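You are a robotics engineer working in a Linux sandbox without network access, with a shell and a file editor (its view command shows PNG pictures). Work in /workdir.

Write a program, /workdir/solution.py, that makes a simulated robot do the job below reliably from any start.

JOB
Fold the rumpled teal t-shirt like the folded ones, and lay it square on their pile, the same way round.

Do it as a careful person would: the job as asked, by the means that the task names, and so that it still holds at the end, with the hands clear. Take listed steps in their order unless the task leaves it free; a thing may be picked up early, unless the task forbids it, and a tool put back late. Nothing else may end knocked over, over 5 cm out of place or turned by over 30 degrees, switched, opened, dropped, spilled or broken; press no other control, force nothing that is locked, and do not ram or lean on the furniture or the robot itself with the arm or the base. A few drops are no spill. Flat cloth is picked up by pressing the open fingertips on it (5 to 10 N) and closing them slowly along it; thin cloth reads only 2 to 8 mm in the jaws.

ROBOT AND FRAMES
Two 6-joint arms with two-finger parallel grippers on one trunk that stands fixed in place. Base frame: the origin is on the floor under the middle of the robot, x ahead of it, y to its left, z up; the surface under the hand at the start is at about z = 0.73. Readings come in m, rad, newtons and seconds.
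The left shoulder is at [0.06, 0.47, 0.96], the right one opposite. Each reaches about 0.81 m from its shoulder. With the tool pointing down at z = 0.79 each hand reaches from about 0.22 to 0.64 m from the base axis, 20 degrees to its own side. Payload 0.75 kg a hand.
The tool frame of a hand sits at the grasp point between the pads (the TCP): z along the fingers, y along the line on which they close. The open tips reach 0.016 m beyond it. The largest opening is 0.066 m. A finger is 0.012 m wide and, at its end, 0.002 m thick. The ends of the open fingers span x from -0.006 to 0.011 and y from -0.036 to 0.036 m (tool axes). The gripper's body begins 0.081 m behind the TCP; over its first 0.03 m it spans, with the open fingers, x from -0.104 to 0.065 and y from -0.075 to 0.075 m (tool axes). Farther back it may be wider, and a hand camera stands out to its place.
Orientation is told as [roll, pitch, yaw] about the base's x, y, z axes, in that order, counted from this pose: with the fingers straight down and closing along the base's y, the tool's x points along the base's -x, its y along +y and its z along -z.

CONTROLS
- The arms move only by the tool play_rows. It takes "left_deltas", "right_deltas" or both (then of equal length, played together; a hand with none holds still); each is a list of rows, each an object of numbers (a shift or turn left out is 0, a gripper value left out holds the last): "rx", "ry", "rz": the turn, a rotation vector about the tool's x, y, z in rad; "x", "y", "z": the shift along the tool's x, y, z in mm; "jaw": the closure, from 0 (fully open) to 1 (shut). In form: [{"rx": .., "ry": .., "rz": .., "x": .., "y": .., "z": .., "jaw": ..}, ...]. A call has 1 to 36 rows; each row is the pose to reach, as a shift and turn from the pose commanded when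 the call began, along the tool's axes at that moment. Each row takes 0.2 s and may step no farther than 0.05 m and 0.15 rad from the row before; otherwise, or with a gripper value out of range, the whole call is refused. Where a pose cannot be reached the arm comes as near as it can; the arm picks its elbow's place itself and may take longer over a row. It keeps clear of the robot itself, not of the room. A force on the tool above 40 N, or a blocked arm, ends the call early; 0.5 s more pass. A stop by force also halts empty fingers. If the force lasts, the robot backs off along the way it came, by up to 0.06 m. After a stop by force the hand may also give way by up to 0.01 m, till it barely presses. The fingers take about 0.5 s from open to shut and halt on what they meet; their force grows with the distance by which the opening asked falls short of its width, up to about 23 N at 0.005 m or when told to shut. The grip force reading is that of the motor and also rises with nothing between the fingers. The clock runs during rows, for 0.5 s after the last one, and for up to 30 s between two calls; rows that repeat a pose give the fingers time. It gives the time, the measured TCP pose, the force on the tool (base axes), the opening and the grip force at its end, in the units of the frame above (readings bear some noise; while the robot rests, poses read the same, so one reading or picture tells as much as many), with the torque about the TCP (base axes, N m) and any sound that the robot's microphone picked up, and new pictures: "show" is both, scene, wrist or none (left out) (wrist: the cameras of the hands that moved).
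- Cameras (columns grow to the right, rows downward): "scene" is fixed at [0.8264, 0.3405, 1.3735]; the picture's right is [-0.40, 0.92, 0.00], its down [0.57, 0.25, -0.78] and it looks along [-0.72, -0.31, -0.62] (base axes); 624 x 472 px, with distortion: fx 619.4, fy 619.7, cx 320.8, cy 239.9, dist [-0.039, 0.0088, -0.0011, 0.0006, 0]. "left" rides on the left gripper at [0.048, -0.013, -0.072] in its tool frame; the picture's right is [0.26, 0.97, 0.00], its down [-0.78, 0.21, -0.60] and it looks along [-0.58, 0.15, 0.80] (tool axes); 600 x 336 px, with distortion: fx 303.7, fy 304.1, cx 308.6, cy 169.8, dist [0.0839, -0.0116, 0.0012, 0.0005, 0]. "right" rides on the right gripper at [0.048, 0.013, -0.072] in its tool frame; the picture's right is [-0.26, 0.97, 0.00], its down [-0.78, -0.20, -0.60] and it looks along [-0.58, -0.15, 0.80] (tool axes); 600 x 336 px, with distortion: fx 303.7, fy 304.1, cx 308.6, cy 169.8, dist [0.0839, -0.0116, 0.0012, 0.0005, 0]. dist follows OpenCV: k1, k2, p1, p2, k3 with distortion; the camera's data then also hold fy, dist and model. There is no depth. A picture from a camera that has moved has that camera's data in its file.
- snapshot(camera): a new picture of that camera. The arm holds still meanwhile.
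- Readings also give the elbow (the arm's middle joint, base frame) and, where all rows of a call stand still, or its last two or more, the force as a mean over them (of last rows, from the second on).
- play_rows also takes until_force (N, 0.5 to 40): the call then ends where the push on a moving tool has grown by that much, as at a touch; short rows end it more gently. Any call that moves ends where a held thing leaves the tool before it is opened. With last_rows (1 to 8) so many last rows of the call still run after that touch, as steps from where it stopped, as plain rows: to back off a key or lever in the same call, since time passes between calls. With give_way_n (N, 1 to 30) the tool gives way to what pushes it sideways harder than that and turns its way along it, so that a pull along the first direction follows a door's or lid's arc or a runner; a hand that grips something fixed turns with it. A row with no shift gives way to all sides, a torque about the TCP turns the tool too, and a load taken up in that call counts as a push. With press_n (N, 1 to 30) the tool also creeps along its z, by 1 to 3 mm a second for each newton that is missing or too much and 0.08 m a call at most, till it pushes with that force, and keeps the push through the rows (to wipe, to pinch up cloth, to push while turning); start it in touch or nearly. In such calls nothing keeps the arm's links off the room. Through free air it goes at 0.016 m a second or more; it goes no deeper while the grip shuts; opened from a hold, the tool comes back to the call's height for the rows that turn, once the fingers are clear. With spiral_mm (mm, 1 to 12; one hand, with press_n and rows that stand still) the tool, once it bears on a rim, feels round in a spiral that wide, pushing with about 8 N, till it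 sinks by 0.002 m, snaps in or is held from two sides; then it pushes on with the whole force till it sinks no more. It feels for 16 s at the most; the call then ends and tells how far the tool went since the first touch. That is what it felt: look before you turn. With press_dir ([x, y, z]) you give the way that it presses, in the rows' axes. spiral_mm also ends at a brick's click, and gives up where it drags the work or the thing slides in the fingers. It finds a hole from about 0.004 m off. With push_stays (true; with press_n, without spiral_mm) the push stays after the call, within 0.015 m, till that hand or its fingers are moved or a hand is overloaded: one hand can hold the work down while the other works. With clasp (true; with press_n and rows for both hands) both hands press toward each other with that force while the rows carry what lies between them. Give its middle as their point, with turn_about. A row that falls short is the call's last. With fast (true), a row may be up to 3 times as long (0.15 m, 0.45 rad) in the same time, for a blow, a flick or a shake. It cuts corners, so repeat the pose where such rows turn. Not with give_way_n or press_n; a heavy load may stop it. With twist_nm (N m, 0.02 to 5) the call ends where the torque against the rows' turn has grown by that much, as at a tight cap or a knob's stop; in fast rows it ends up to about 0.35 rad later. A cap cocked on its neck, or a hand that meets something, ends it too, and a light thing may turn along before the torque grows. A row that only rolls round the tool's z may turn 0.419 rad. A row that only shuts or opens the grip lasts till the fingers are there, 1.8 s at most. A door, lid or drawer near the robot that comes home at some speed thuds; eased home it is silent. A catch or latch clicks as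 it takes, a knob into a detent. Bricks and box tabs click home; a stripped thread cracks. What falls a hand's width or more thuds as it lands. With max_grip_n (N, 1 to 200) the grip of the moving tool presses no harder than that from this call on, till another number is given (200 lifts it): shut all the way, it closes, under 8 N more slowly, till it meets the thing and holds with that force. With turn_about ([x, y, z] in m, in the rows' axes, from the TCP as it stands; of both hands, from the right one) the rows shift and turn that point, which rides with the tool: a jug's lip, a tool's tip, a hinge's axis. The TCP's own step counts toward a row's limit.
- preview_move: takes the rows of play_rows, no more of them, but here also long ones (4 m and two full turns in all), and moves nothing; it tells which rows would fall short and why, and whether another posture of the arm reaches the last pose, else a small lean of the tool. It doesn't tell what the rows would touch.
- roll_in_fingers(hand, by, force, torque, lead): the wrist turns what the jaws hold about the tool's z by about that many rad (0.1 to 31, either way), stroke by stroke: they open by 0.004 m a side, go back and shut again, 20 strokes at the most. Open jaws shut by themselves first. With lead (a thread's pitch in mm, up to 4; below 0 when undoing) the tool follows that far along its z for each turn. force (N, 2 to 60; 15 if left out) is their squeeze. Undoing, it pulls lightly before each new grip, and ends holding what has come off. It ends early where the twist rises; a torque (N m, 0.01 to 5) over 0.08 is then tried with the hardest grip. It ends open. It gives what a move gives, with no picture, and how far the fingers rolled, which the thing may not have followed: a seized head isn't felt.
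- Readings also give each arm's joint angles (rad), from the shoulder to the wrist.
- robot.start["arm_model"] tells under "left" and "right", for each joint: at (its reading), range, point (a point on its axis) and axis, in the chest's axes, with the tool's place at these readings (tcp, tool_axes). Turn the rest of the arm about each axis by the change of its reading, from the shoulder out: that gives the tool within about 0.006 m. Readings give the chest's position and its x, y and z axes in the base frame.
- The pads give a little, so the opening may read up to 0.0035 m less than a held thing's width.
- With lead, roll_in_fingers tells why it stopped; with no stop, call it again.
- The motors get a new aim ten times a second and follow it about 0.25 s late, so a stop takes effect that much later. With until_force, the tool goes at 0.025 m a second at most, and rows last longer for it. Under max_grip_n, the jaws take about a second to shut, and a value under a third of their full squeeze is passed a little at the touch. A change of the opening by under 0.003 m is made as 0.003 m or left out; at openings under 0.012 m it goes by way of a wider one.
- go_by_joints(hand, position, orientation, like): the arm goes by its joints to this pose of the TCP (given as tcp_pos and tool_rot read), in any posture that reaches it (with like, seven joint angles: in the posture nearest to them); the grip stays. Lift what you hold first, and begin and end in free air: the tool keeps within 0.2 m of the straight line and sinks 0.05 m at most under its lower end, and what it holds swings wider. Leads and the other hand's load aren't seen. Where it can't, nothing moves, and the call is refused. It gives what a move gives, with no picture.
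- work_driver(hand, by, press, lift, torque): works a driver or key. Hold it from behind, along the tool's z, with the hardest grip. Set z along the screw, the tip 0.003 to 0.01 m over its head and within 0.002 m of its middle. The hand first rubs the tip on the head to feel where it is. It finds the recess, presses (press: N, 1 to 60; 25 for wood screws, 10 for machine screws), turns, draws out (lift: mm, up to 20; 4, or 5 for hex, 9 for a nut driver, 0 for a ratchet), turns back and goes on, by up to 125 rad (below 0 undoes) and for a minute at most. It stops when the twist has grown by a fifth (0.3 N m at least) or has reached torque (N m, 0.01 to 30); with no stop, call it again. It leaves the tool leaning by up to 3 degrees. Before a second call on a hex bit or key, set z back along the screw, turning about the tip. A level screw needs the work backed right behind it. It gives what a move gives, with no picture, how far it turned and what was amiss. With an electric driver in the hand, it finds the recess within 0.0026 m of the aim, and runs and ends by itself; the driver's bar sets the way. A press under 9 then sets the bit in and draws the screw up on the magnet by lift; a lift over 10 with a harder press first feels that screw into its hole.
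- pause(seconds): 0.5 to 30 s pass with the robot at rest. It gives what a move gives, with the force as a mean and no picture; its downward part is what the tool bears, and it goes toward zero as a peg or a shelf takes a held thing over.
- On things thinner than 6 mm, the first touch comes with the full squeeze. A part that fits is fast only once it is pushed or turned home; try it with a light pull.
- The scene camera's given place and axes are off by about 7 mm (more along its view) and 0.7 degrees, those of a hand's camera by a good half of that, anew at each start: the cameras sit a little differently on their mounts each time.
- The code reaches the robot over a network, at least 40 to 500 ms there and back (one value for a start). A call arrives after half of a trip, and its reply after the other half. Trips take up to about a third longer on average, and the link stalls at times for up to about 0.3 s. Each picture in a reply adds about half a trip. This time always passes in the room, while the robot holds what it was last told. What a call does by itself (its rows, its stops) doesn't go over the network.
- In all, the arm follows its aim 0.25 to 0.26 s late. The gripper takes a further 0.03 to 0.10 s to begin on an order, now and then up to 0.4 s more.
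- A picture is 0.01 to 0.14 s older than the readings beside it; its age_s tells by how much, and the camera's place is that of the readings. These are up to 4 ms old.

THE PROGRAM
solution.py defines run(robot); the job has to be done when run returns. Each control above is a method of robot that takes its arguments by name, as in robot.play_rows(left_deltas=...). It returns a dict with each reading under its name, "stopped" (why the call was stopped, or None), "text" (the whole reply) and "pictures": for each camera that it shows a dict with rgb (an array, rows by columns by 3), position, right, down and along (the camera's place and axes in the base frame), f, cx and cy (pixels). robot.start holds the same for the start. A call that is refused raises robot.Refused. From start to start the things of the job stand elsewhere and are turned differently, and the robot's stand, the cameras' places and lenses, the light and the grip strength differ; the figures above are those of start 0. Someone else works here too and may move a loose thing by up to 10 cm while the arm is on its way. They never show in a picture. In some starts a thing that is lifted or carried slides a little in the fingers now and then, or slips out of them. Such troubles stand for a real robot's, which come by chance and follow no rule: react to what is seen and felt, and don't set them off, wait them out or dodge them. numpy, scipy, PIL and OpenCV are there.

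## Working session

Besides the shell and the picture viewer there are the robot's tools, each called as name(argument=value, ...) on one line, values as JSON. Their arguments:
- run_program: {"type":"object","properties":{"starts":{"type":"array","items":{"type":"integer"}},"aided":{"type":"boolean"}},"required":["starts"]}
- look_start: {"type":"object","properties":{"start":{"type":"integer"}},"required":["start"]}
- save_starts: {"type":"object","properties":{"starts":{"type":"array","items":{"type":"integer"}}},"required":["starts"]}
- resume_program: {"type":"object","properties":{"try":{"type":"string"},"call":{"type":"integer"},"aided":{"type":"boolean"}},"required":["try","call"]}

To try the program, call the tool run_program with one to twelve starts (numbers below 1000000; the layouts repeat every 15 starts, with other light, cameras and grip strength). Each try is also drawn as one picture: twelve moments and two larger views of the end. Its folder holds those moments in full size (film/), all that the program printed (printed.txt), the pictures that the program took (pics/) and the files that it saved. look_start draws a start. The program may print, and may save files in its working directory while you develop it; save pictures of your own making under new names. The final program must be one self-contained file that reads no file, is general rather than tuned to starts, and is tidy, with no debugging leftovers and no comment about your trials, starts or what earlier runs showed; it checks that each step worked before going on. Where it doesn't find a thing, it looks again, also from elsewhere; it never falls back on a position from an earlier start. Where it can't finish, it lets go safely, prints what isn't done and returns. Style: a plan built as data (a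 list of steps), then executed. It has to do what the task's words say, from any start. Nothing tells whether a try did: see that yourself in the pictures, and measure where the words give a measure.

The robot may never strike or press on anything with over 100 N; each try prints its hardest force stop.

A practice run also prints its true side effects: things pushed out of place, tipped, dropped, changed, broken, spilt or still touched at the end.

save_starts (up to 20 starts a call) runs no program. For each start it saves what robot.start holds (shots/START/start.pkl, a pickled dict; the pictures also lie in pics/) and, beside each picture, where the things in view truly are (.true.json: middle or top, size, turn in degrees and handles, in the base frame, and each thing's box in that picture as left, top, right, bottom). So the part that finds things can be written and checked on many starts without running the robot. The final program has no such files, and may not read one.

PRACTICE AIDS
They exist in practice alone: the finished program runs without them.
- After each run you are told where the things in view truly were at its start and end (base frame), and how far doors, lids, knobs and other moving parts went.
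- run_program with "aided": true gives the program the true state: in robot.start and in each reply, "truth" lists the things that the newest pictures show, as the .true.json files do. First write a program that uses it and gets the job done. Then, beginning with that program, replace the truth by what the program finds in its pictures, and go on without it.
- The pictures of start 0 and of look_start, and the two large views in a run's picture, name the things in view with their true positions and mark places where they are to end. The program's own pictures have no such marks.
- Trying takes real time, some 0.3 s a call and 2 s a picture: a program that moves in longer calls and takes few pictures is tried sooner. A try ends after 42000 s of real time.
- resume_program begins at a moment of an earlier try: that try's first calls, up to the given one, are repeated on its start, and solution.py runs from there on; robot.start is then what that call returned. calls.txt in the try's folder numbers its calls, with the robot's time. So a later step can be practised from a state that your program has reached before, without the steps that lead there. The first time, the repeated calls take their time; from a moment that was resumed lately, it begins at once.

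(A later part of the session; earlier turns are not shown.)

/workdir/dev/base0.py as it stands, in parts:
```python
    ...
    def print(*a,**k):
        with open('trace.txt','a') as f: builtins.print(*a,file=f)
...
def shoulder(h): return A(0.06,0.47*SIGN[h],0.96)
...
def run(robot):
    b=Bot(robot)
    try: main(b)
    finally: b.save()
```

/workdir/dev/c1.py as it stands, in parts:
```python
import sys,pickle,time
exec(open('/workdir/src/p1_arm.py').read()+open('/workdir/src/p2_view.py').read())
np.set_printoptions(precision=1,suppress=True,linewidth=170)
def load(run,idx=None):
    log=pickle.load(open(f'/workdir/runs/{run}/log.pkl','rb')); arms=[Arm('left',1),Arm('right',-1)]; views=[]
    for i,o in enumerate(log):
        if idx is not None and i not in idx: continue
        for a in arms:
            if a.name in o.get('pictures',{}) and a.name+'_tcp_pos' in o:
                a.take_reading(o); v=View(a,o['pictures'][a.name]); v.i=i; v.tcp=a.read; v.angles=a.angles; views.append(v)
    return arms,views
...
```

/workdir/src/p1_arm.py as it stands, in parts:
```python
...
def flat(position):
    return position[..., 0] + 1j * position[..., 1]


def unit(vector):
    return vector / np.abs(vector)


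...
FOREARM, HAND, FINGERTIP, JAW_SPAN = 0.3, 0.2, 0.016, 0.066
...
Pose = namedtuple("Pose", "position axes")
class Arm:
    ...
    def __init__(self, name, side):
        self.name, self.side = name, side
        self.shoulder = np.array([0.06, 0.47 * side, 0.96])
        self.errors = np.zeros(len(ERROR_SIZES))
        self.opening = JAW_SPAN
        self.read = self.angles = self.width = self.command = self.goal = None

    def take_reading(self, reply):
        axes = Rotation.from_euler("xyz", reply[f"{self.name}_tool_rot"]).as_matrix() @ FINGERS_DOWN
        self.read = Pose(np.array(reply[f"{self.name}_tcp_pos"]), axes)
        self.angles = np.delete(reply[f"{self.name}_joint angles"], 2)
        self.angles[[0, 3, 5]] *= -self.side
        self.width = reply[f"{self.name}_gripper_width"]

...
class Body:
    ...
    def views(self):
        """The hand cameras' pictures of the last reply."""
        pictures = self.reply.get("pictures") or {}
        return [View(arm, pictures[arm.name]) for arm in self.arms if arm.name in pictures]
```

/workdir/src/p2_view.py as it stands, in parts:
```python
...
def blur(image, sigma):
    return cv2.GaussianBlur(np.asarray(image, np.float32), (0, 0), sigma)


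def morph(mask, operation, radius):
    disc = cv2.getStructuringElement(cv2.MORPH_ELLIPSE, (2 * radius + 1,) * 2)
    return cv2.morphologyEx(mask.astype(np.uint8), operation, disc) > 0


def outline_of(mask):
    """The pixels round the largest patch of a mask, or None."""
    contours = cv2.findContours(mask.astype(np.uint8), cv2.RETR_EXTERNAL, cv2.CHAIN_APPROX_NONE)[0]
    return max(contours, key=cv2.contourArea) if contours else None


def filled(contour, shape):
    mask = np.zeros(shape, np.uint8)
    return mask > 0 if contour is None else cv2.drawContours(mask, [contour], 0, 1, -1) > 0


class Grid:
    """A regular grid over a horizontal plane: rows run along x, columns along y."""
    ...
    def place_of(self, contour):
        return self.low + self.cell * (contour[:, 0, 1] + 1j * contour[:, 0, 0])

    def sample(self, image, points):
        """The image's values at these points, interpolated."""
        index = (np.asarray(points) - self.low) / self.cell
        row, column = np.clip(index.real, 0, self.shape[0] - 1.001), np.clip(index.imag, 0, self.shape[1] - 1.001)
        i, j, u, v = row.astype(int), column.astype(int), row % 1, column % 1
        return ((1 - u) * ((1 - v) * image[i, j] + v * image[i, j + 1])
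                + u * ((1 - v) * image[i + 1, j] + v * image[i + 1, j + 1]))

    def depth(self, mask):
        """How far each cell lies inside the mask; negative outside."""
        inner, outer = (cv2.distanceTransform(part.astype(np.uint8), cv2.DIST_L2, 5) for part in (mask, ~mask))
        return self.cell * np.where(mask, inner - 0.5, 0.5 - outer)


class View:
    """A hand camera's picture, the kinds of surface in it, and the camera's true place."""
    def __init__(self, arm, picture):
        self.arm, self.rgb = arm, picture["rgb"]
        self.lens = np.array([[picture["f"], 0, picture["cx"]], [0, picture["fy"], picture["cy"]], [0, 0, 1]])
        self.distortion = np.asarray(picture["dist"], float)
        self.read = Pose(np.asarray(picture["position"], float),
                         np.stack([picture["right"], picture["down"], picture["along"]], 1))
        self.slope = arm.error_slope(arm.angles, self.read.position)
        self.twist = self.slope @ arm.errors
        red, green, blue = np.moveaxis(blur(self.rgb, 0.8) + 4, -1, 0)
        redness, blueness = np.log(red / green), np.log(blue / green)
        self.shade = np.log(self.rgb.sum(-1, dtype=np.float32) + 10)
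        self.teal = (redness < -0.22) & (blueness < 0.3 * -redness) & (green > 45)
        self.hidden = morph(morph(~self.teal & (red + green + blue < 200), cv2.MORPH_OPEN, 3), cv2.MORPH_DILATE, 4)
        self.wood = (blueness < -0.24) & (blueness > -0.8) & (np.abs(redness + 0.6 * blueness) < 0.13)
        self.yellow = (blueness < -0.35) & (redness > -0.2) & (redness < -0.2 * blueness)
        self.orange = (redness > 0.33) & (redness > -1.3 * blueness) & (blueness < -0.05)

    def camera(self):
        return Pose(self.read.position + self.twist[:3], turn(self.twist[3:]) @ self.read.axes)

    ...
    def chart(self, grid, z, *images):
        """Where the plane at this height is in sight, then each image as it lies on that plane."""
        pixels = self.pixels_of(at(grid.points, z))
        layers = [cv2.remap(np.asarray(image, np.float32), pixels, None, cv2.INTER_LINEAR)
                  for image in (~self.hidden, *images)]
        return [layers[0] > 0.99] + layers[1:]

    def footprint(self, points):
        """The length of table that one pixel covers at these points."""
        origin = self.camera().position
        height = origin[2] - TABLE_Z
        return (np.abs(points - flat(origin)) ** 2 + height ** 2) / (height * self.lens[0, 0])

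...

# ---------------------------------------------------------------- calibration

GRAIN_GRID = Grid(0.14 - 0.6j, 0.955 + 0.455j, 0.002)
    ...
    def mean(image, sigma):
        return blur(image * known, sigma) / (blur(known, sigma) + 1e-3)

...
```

```bash
cd /workdir/src; cat > p3_find.py <<'E'


# ---------------------------------------------------------------- finding things

ROOM_GRID = Grid(0.05 - 0.9j, 1.2 + 0.7j, 0.004)
CLOTH_GRID = Grid(0.08 - 0.7j, 1.0 + 0.6j, 0.002)
CLOTH_Z = TABLE_Z + 0.005

# The small t-shirt as it lies flat.
HEM_WIDTH, SHIRT_LENGTH, NECK_TO_PRINT = 0.32, 0.42, 0.145

# A folded shirt: its middle, the direction of its collar, its size and the height of its top.
Folded = namedtuple("Folded", "middle collar width length top")


def mosaic(views, grid, z, *kinds):
    """Blend of the views' layers on a plane, the nearest and steepest counting most; and the views per cell."""
    total, weights, count = 0, 0, 0
    for view in views:
        seen, *layers = view.chart(grid, z, *(getattr(view, kind) for kind in kinds))
        weight = seen * (0.002 / view.footprint(grid.points)) ** 3
        total, weights, count = total + weight * np.array(layers), weights + weight, count + seen
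    return (*(total / (weights + 1e-9)), count)


def find_table(views):
    """How far each cell of ROOM_GRID lies inside the table's edge."""
    wood, count = mosaic(views, ROOM_GRID, TABLE_Z, "wood")
    contour = outline_of(morph((wood > 0.7) & (count >= 2), cv2.MORPH_OPEN, 5))
    if contour is None or cv2.contourArea(contour) * ROOM_GRID.cell ** 2 < 0.12:
        return None
    corners = cv2.boxPoints(cv2.minAreaRect(contour)).round().astype(np.int32)
    return ROOM_GRID.depth(filled(corners[:, None], ROOM_GRID.shape))


def spot_pile(views, table):
    """Roughly where the pile's top shirt lies."""
    orange, _ = mosaic(views, ROOM_GRID, TABLE_Z + 0.04, "orange")
    contour = outline_of(morph((orange > 0.5) & (table > -0.08), cv2.MORPH_OPEN, 6))
    if contour is None or cv2.contourArea(contour) * ROOM_GRID.cell ** 2 < 0.01:
        return None
    return ROOM_GRID.points[filled(contour, ROOM_GRID.shape)].mean()


def fit_rectangle(points):
    """Middle, long direction, width and length of the box that most of an outline follows."""
    ways = np.exp(1j * np.radians(np.arange(0, 180, 0.5)))
    local = points * ways.conj()[:, None]
    low, high = (np.percentile([local.real, local.imag], share, axis=2) for share in (8, 92))
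    size = high - low
    best = np.argmin(np.where(size[0] >= size[1], size[0] * size[1], np.inf))
    return complex(*(low + high)[:, best] / 2) * ways[best], ways[best], size[1, best], size[0, best]


def find_pile(views, near):
    """The pile's top shirt, from views that see it from different sides."""
    grid = Grid(near - 0.22 - 0.22j, near + 0.22 + 0.22j, 0.002)

    def agreement(z):
        charts = [view.chart(grid, z, view.orange) for view in views]
        count, hits = sum(seen for seen, _ in charts), sum(seen * orange for seen, orange in charts)
        return ((hits > count - 0.5) & (count >= 2)).sum() / (((hits > 0.5) & (count >= 2)).sum() + 1)

    z = max(TABLE_Z + np.arange(0.01, 0.12, 0.004), key=agreement)
    orange, shade, count = mosaic(views, grid, z, "orange", "shade")
    mask = morph(orange > 0.6, cv2.MORPH_OPEN, 2)
    contour = outline_of(mask)
    if contour is None or len(contour) < 200 or (grid.sample(count, grid.place_of(contour)) < 1).mean() > 0.03:
        return None
    middle, way, width, length = fit_rectangle(grid.place_of(contour))
    inside = morph(mask, cv2.MORPH_ERODE, 3)
    lines = np.abs(blur(shade, 0.8) - blur(shade, 2.5))
    local = (grid.points - middle) / way
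    ends = [lines[inside & (np.abs(local.imag) < 0.06) & (np.abs(sign * local.real - length / 2 + 0.035) < 0.03)].mean()
            for sign in (1, -1)]
    if not (0.12 < width < length < 0.3 and max(ends) > 1.3 * min(ends)):
        return None
    way = way if ends[0] > ends[1] else -way
    along = ((grid.place_of(contour) - middle) / way).real
    return Folded(middle + way * (along.max() - length / 2) / 2, way, width, along.max() + length / 2, z + 0.011)


class Cloth:
    """The teal shirt as it lies: its outline, and the print if that shows."""

    def __init__(self, views, z=CLOTH_Z):
        grid = CLOTH_GRID
        teal, yellow, shade, count = mosaic(views, grid, z, "teal", "yellow", "shade")
        body = morph(teal > 0.6, cv2.MORPH_OPEN, 1)
        emblem = (yellow > 0.5) & morph(body, cv2.MORPH_CLOSE, 22)
        contour = outline_of(morph(body | emblem | (teal + yellow > 0.6) & morph(emblem, cv2.MORPH_DILATE, 2),
                                   cv2.MORPH_CLOSE, 1))
        self.mask = filled(contour, grid.shape)
        self.area = self.mask.sum() * grid.cell ** 2
        self.whole = self.area > 0.008 and (count[morph(self.mask, cv2.MORPH_DILATE, 3)] == 0).sum() < 25
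        if self.area == 0:
            return
        self.middle = grid.points[self.mask].mean()
        self.depth = grid.depth(self.mask)
        self.outline = self.evenly(grid.place_of(contour))
        plain = morph(self.mask & ~morph(emblem, cv2.MORPH_DILATE, 2), cv2.MORPH_ERODE, 2)
        self.creases = plain * (blur(shade * plain, 3) / (blur(plain, 3) + 1e-3)
                                - blur(shade * plain, 0.7) / (blur(plain, 0.7) + 1e-3))
        disc = morph(emblem & self.mask, cv2.MORPH_OPEN, 8)
        self.emblem = grid.points[disc].mean() if disc.sum() * grid.cell ** 2 > 0.0012 else None

    @staticmethod
    def evenly(points):
        """The outline anticlockwise, smoothed, a point every 2 mm."""
        if np.sum(points.conj() * np.roll(points, -1)).imag < 0:
            points = points[::-1]
        points = sum(np.roll(points, k) for k in (-1, 0, 1)) / 3
        arc = np.r_[0, np.cumsum(np.abs(np.roll(points, -1) - points))]
        return np.interp(np.arange(0, arc[-1], 0.002), arc, np.r_[points, points[:1]])

    def inside(self, points):
        return CLOTH_GRID.sample(self.depth, points)

    def corners(self, span=15):
        """Indices of the outline's outward corners, and the angles it turns by there."""
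        line = self.outline
        bend = np.angle((np.roll(line, -span) - line) / (line - np.roll(line, span)))
        peak = np.max([np.roll(bend, k) for k in range(-span // 2, span // 2 + 1)], 0)
        found = np.flatnonzero((bend == peak) & (bend > 0.7))
        return found, bend[found]

    def hem(self):
        """The stretch of the outline, corner to corner, that is the hem; None if it does not show."""
        line, best = self.outline, (1.0, None)
        corners, _ = self.corners()
        for first in corners:
            for last in corners:
                edge = np.roll(line, -first)[:(last - first) % len(line) + 1]
                chord = edge[-1] - edge[0]
                if not -0.05 < abs(chord) - HEM_WIDTH < 0.025:
                    continue
                way = unit(chord)
                bow = np.abs(((edge - edge[0]) / way).imag).max()
                behind = edge[0] + chord * np.linspace(0.1, 0.9, 17)[:, None] + 1j * way * np.linspace(0.025, 0.12, 8)
                sides = [np.roll(line, -index)[step * 25] - line[index] for index, step in ((first, -1), (last, 1))]
                skew = max(abs(np.angle(side / (1j * way))) for side in sides)
                stitches = CLOTH_GRID.sample(self.creases, edge[10:-10, None] + 1j * way * np.arange(0.012, 0.03, 0.001))
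                doubt = (((abs(chord) - HEM_WIDTH) / 0.06) ** 2 + (bow / 0.04) ** 2 + (skew / 0.9) ** 2
                         + 5 * (self.inside(behind) < 0).mean() + 0.5 * (stitches.mean(0).max() < 0.012))
                if doubt < best[0]:
                    best = (doubt, edge)
        return best[1]
E
cat > ../dev/f0.py <<'E'
import sys,pickle,time,glob,os
exec(''.join(open(f).read() for f in sorted(glob.glob('/workdir/src/p*.py'))))
np.set_printoptions(precision=3,suppress=True,linewidth=170)
MEAN=[np.mean([pickle.load(open(f,'rb'))[k] for f in glob.glob('/workdir/dev/err_*.pkl')],0)*(np.arange(17)<11) for k in (0,1)]
def runs(pre): return sorted(glob.glob('/workdir/runs/'+pre+'*'),key=lambda r:(r[:17],int(r.split('start')[1].split('_')[0])))
def load(run):
    log=pickle.load(open(run+'/log.pkl','rb')); arms=[Arm('left',1),Arm('right',-1)]
    f=f"/workdir/dev/err_{run.split('start')[1].split('_')[0]}.pkl"; E=pickle.load(open(f,'rb')) if os.path.exists(f) else MEAN
    for a,e in zip(arms,E): a.errors=e.copy()
    def views(*idx):
        out=[]
        for i in idx:
            o=log[i]
            for a in arms:
                if a.name in (o.get('pictures') or {}):
                    j=i
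                    while a.name+'_tcp_pos' not in log[j]: j-=1
                    a.take_reading(log[j]); v=View(a,o['pictures'][a.name]); v.r,v.g,v.b=np.moveaxis(v.rgb,-1,0); out.append(v)
        return out
    return log,arms,views
class Tile:
    def __init__(s,views,c,half,z=0.735,n=500,label=''):
        for v in views: v.r,v.g,v.b=np.moveaxis(v.rgb,-1,0)
        s.g=Grid(c-half*(1+1j),c+half*(1+1j),2*half/n); s.n=n
        s.im=np.ascontiguousarray(np.stack(mosaic(views,s.g,z,'b','g','r')[:3],-1)[:n,:n][::-1,::-1].astype(np.uint8)); s.text(label)
    def text(s,t,row=0): cv2.putText(s.im,t,(5,18+18*row),0,0.55,(255,255,255),2)
    def px(s,p): i=(p-s.g.low)/s.g.cell; return (int(round(s.n-1-i.imag)),int(round(s.n-1-i.real)))
    def dot(s,p,col=(0,0,255),r=3):
        for q in np.atleast_1d(p): cv2.circle(s.im,s.px(q),r,col,-1)
    def line(s,P,col=(0,0,255),closed=False): cv2.polylines(s.im,[np.array([s.px(p) for p in P])],closed,col,1)
def sheet(tiles,w=3,name='a'):
    t=[getattr(x,'im',x) for x in tiles]
    while len(t)%w: t.append(t[0]*0)
    cv2.imwrite(f'/workdir/viz/{name}.png',np.vstack([np.hstack(t[i:i+w]) for i in range(0,len(t),w)]))
def teal(o):
    t=[t for t in o.get('truth',[]) if 'teal' in t['name']]; return t[0] if t else None
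def box(F): return F.middle+F.collar*(np.array([1,1,-1,-1])*F.length/2+1j*np.array([1,-1,-1,1])*F.width/2)
E
cd ../dev; cat > f1.py <<'E'
exec(open('f0.py').read())
tiles=[]
for r in runs('010_start31')+runs('010_start46'):
    log,arms,views=load(r); V=views(*range(0,45,4)); t=time.time()
    T=find_table(V); n=spot_pile(V,T); P=find_pile(V,n); C=Cloth(V); print(n,P,C.area,C.whole,time.time()-t)
    a=Tile(V,0.55-0.05j,0.55); a.line(ROOM_GRID.place_of(outline_of(T>0)),closed=True); a.line(C.outline); tiles.append(a)
    a=Tile(V,n,0.18,z=P.top-0.011); a.line(box(P),closed=True); a.dot(P.middle+0.1*P.collar); tiles.append(a)
    a=Tile(V,C.middle,0.18); a.line(C.outline); a.dot(flat(np.array(teal(log[0])['own_corners']))); a.dot(C.outline[C.corners()[0]],(255,0,0)); tiles.append(a)
sheet(tiles)
E
python f1.py
```

```text
(0.4191784452296823-0.3600035335689041j) Folded(middle=np.complex128(0.4221784452296823-0.36000353356890413j), collar=np.complex128(1+0j), width=np.float64(0.176), length=np.float64(0.21799999999999997), top=np.float64(0.783)) 0.029744 True 2.8993279933929443
(0.4193764966740579-0.3600070953436802j) Folded(middle=np.complex128(0.42237649667405797-0.36100709534368025j), collar=np.complex128(1+0j), width=np.float64(0.174), length=np.float64(0.214), top=np.float64(0.783)) 0.029803999999999997 True 2.139629602432251
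```

View /workdir/viz/a.png

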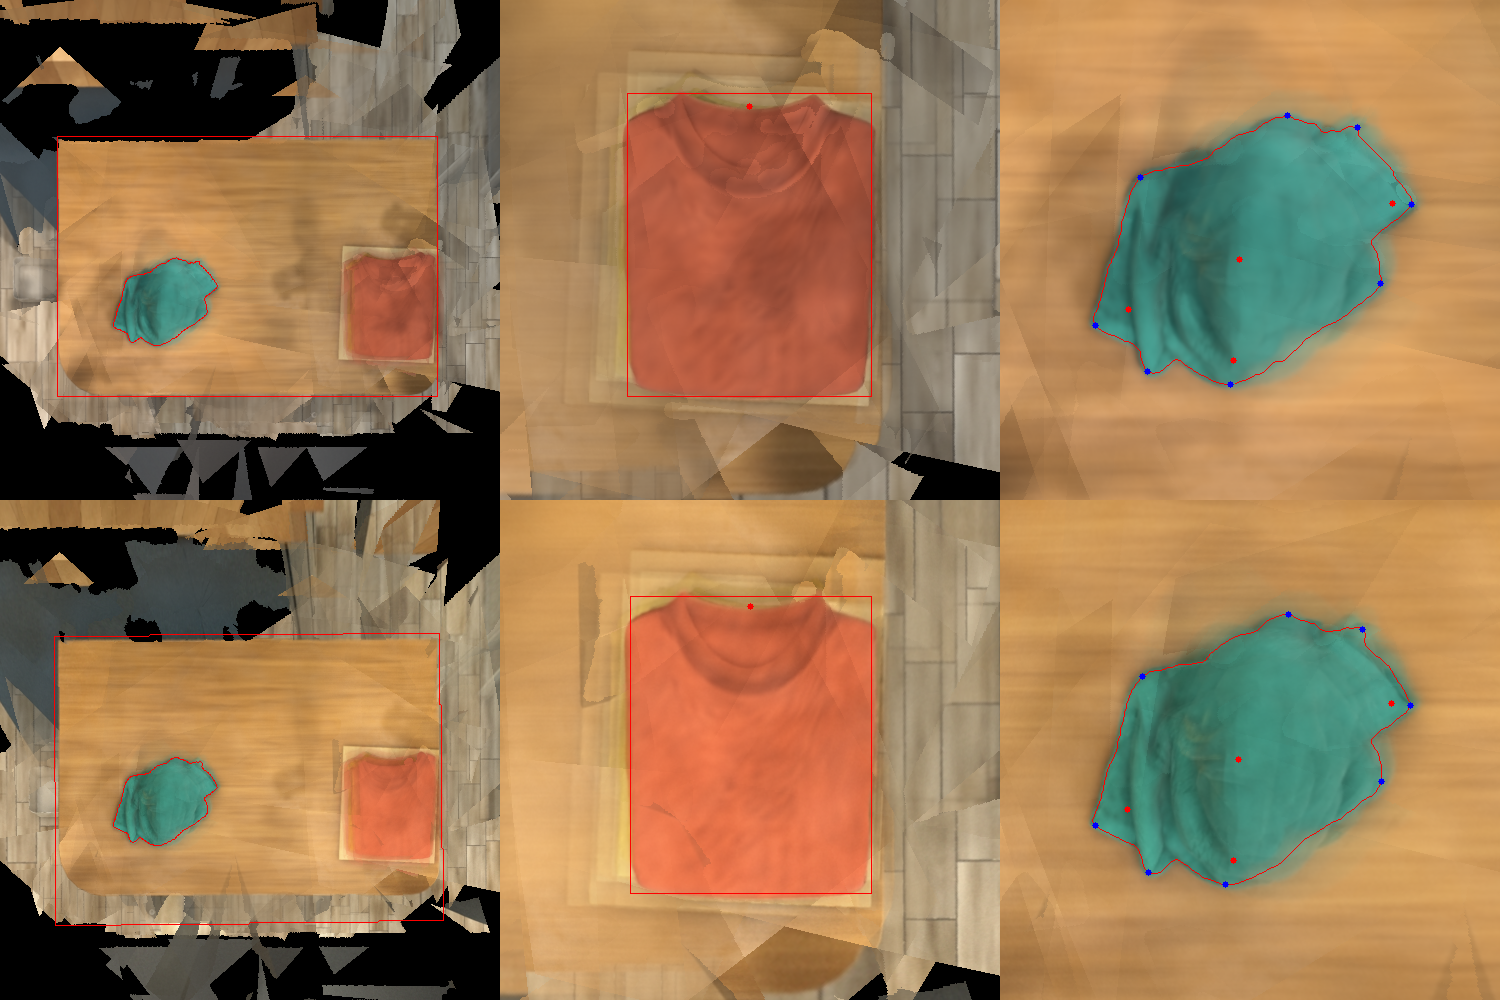

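```bash
cd /workdir/src; python - <<'E'
s=open('p3_find.py').read()
s=s.replace('''    wood, count = mosaic(views, ROOM_GRID, TABLE_Z, "wood")
    contour = outline_of(morph((wood > 0.7) & (count >= 2), cv2.MORPH_OPEN, 5))
''','''    wood, blueness, count = mosaic(views, ROOM_GRID, TABLE_Z, "wood", "blueness")
    wood = (wood > 0.7) & (count >= 2)
    if wood.sum() < 100:
        return None
    contour = outline_of(morph(wood & (blueness < np.percentile(blueness[wood], 30) + 0.14), cv2.MORPH_OPEN, 6))
''')
open('p3_find.py','w').write(s)
s=open('p2_view.py').read()
s=s.replace("        self.shade = np","        self.blueness = blueness\n        self.shade = np")
open('p2_view.py','w').write(s)
E
cd ../dev; cat > f2.py <<'E'
exec(open('f0.py').read())
tiles=[]
for pre in sys.argv[1:]:
  for r in runs(pre):
    log,arms,views=load(r)
    for i,o in enumerate(log):
        if o['tag']=='view' and 'left' in o.get('pictures',{}) and teal(o) and teal(o)['lies_open']>0.46:
            V=views(i); V=[max(V,key=lambda v:v.teal.sum())]; C=Cloth(V); a=Tile(V,C.middle,0.33,n=300,label=f"{r[14:]} {i}"); h=C.hem()
            a.dot(C.outline[C.corners()[0]],(255,0,0),2)
            if h is not None: a.line(h); a.dot(h[[0,-1]]); 
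            if C.emblem is not None: a.dot(C.emblem,(255,0,255))
            tiles.append(a)
print(len(tiles)); sheet(tiles[:36],6)
E
python f2.py 006 007 008 009
```

```text
19
```

View /workdir/viz/a.png

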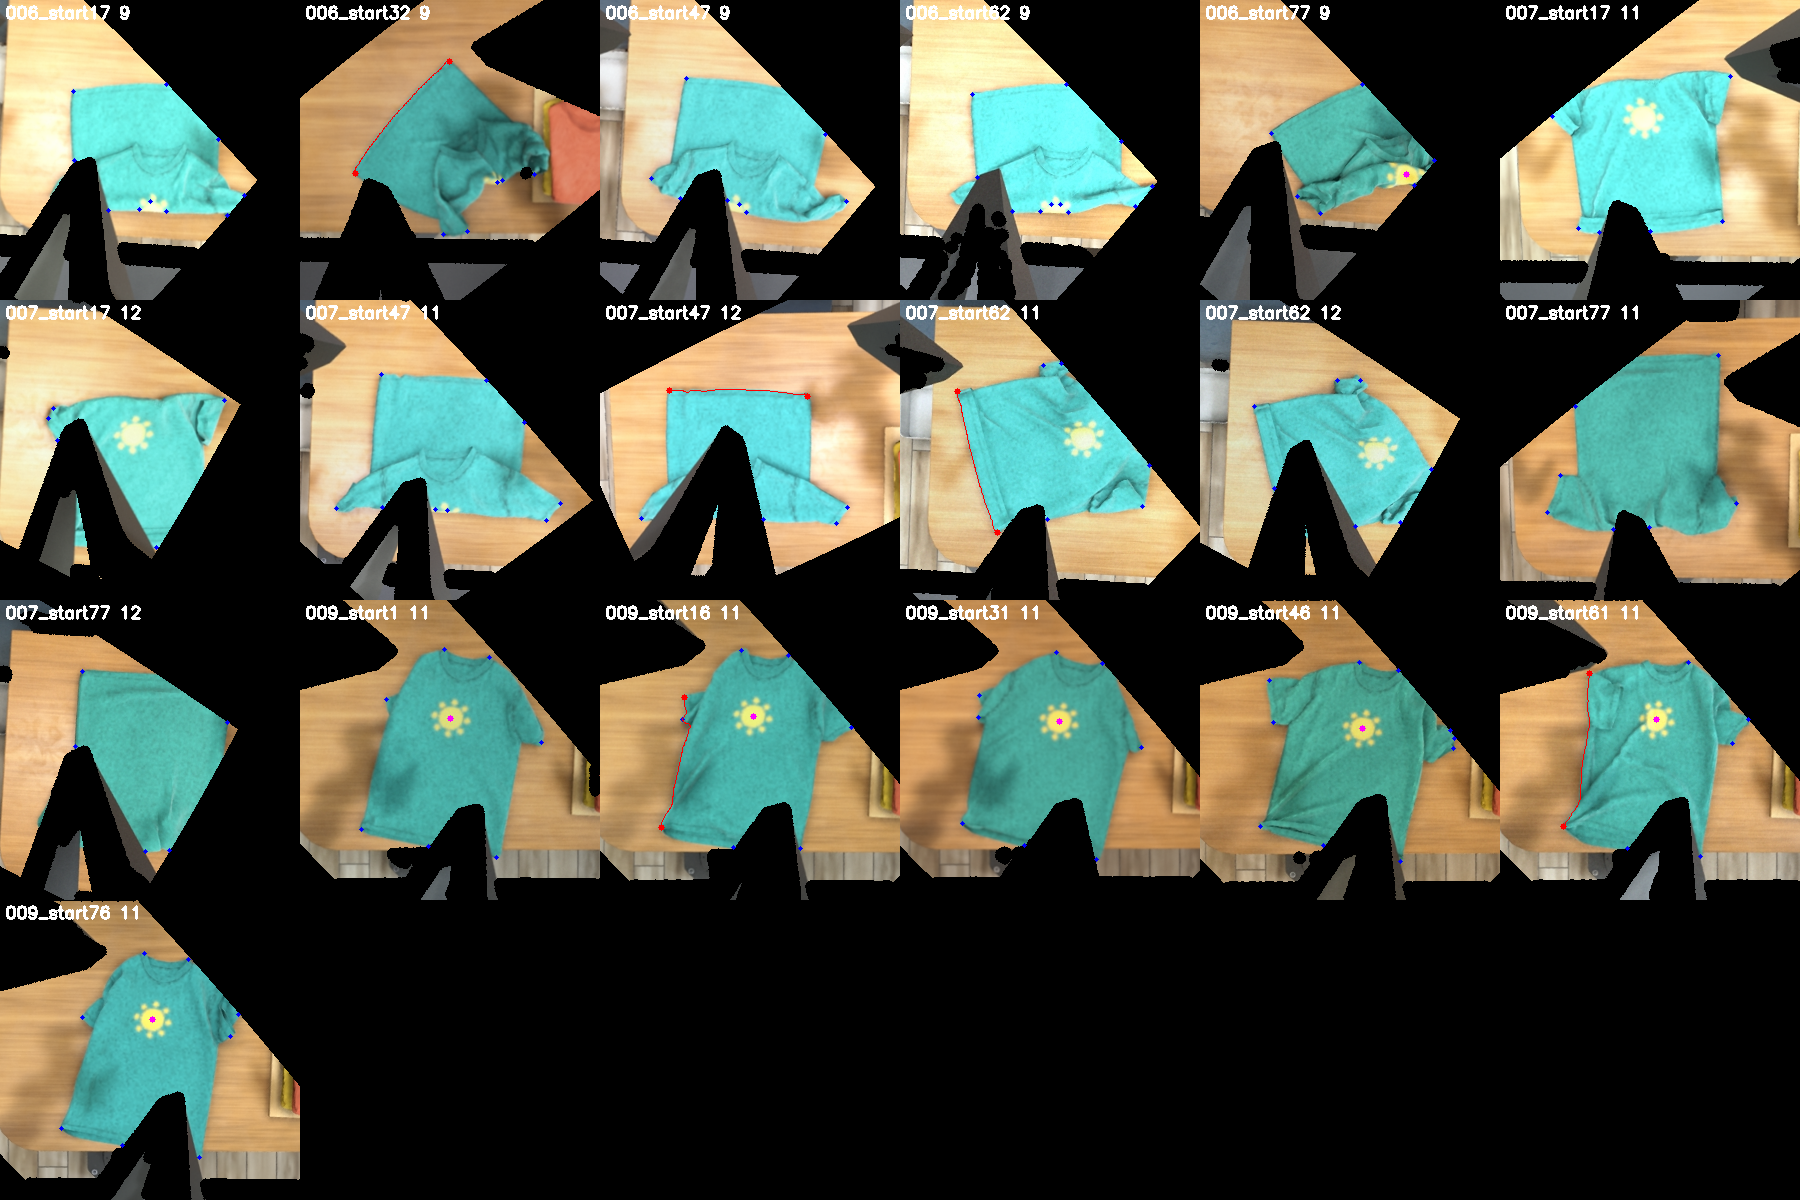

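```bash
cd /workdir/src; python - <<'E'
s=open('p2_view.py').read()
s=s.replace('''        self.hidden = morph(morph(~self.teal & (red + green + blue < 200), cv2.MORPH_OPEN, 3), cv2.MORPH_DILATE, 4)
''','''        self.light = (red + green + blue) / np.percentile(red + green + blue, 85)
        self.hidden = morph(morph(~self.teal & (self.light < 0.42), cv2.MORPH_OPEN, 3), cv2.MORPH_DILATE, 4)
        if arm.fingers is not None and arm.width > JAW_SPAN - 0.004:
            self.hidden |= arm.fingers
''')
s=s.replace('''        self.yellow = (blueness < -0.35) & (redness > -0.2) & (redness < -0.2 * blueness)
''','''        self.yellow = (blueness < -0.15) & (redness > -0.22) & (redness < 0.02 - 0.15 * blueness)
''')
s=s.replace('''        self.slope = arm.error_slope''','''        self.mount = Pose(arm.read.axes.T @ (self.read.position - arm.read.position), arm.read.axes.T @ self.read.axes)
        self.slope = arm.error_slope''')
s=s.replace('''# ---------------------------------------------------------------- calibration
''','''def mask_fingers(arm, views):
    """The open fingers are what is dark in nearly every picture of a hand's camera."""
    own = [view for view in views if view.arm is arm]
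    dark = np.percentile([view.light for view in own], 70, axis=0) < 0.6
    arm.fingers = morph(morph(dark, cv2.MORPH_OPEN, 3), cv2.MORPH_DILATE, 4)
    for view in own:
        view.hidden |= arm.fingers


# ---------------------------------------------------------------- calibration
''')
open('p2_view.py','w').write(s)
s=open('p1_arm.py').read()
s=s.replace("self.read = self.angles = self.width = self.command = self.goal = None","self.read = self.angles = self.width = self.command = self.goal = self.fingers = None")
open('p1_arm.py','w').write(s)
s=open('p3_find.py').read()
s=s.replace('''    middle, way, width, length = fit_rectangle(grid.place_of(contour))
''','''    outline = evenly(grid.place_of(contour))
    middle, way, width, length = fit_rectangle(outline)
''').replace("along = ((grid.place_of(contour) - middle) / way).real","along = ((outline - middle) / way).real")
a=s.index("    @staticmethod\n    def evenly"); b=s.index("    def inside(self")
s=s[:a]+s[b:]
s=s.replace("self.evenly(","evenly(")
s=s.replace('''def fit_rectangle(points):''','''def evenly(points):
    """An outline anticlockwise, smoothed, with a point every 2 mm."""
    if np.sum(points.conj() * np.roll(points, -1)).imag < 0:
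        points = points[::-1]
    points = sum(np.roll(points, k) for k in (-1, 0, 1)) / 3
    arc = np.r_[0, np.cumsum(np.abs(np.roll(points, -1) - points))]
    return np.interp(np.arange(0, arc[-1], 0.002), arc, np.r_[points, points[:1]])


def fit_rectangle(points):''')
s=s.replace('''    best = np.argmin(np.where(size[0] >= size[1], size[0] * size[1], np.inf))
''','''    off = np.minimum(np.abs([local.real, local.imag] - low[..., None]), np.abs([local.real, local.imag] - high[..., None]))
    best = np.argmin(np.where(size[0] >= size[1], np.minimum(off.min(0) ** 2, 0.008 ** 2).sum(1), np.inf))
''')
s+='''
    def reach(self, points, way, limit=0.4):
        """How far the cloth goes on from each of these points in one direction."""
        steps = np.arange(0, limit, 0.001)
        outside = self.inside(np.asarray(points)[..., None] + np.asarray(way)[..., None] * steps) < 0
        return np.where(outside.any(-1), steps[outside.argmax(-1)], limit)

    def front(self):
        """The shirt's frame where it lies face up from hem to neck, else None."""
        if self.emblem is None:
            return None
        ways = np.exp(1j * np.radians(np.arange(0, 360, 2.0)))[:, None]
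        starts = self.emblem + 1j * ways * np.linspace(-0.05, 0.05, 11)
        above, below = self.reach(starts, ways), self.reach(starts, -ways)
        misfit = (np.abs(above - NECK_TO_PRINT).mean(1) + np.abs(below - SHIRT_LENGTH + NECK_TO_PRINT).mean(1)
                  + 3 * below.std(1))
        if misfit.min() > 0.06:
            return None
        way = ways[misfit.argmin(), 0]
        across = np.arange(-0.09, 0.0905, 0.002)
        top = self.reach(self.emblem + 1j * way * across, way)
        notch, first, last = max((np.mean(np.linspace(top[i], top[j], j - i + 1) - top[i:j + 1]), i, j)
                                 for i in range(len(top)) for j in range(i + 35, min(i + 66, len(top)))
                                 if abs(across[i] + across[j]) < 0.07)
        horns = self.emblem + way * (top[[first, last]] + 1j * across[[first, last]])
        hem = self.emblem - way * np.median(below[misfit.argmin()])
        if notch < 0.003 or abs(abs(horns.mean() - hem) - SHIRT_LENGTH) > 0.025:
            return None
        return Front(self, horns.mean(), hem)


class Front:
    """A shirt lying face up. Its frame has the hem at 0, x toward the neck and y to the left."""

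    def __init__(self, cloth, neck, hem):
        self.cloth, self.neck = cloth, neck
        rows = np.array([0.025, 0.035, 0.045, 0.055])
        way = unit(neck - hem)
        left, right = (np.median(cloth.reach(hem + way * rows, sign * 1j * way)) for sign in (1, -1))
        self.hem_span = (hem - 1j * way * right, hem + 1j * way * left)
        self.hem_width = left + right
        self.set_hem(hem)

    def set_hem(self, point):
        self.hem, self.way, self.length = point, unit(self.neck - point), abs(self.neck - point)

    def place(self, local):
        return self.hem + self.way * local

    def sides(self, side):
        """How far the cloth reaches to one side of the middle line, from the hem up to the shoulder."""
        return self.cloth.reach(self.place(np.linspace(0.03, self.length - 0.05, 35)), side * 1j * self.way)

    def ends(self, offset, inset=0.02):
        """The points just inside hem and shoulder on a line beside the middle."""
        starts = self.place(np.array([0.1, self.length - 0.1]) + 1j * offset)
        ways = np.array([-self.way, self.way])
        return starts + ways * (np.minimum(self.cloth.reach(starts, ways), [0.12, 0.095]) - inset)
'''
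open('p3_find.py','w').write(s)
E
cd ../dev; cat > f3.py <<'E'
exec(open('f0.py').read())
tiles=[]
for r in runs('009'):
    log,arms,views=load(r)
    for i in [i for i,o in enumerate(log) if o['tag']=='view'][:2]:
            V=views(i); C=Cloth(V); a=Tile(V,C.middle,0.3,n=450,label=f"{r[14:]} {i}"); F=C.front()
            if F:
                a.dot([F.neck,F.hem,C.emblem]); a.dot(F.hem_span,(255,0,0)); a.dot(F.ends(-0.091),(0,255,255)); a.text(f"{F.length:.3f} {F.hem_width:.3f} {abs(F.neck-C.emblem):.3f}",1)
            tiles.append(a)
sheet(tiles,4)
E
python f3.py
```

```text
(no output)
```

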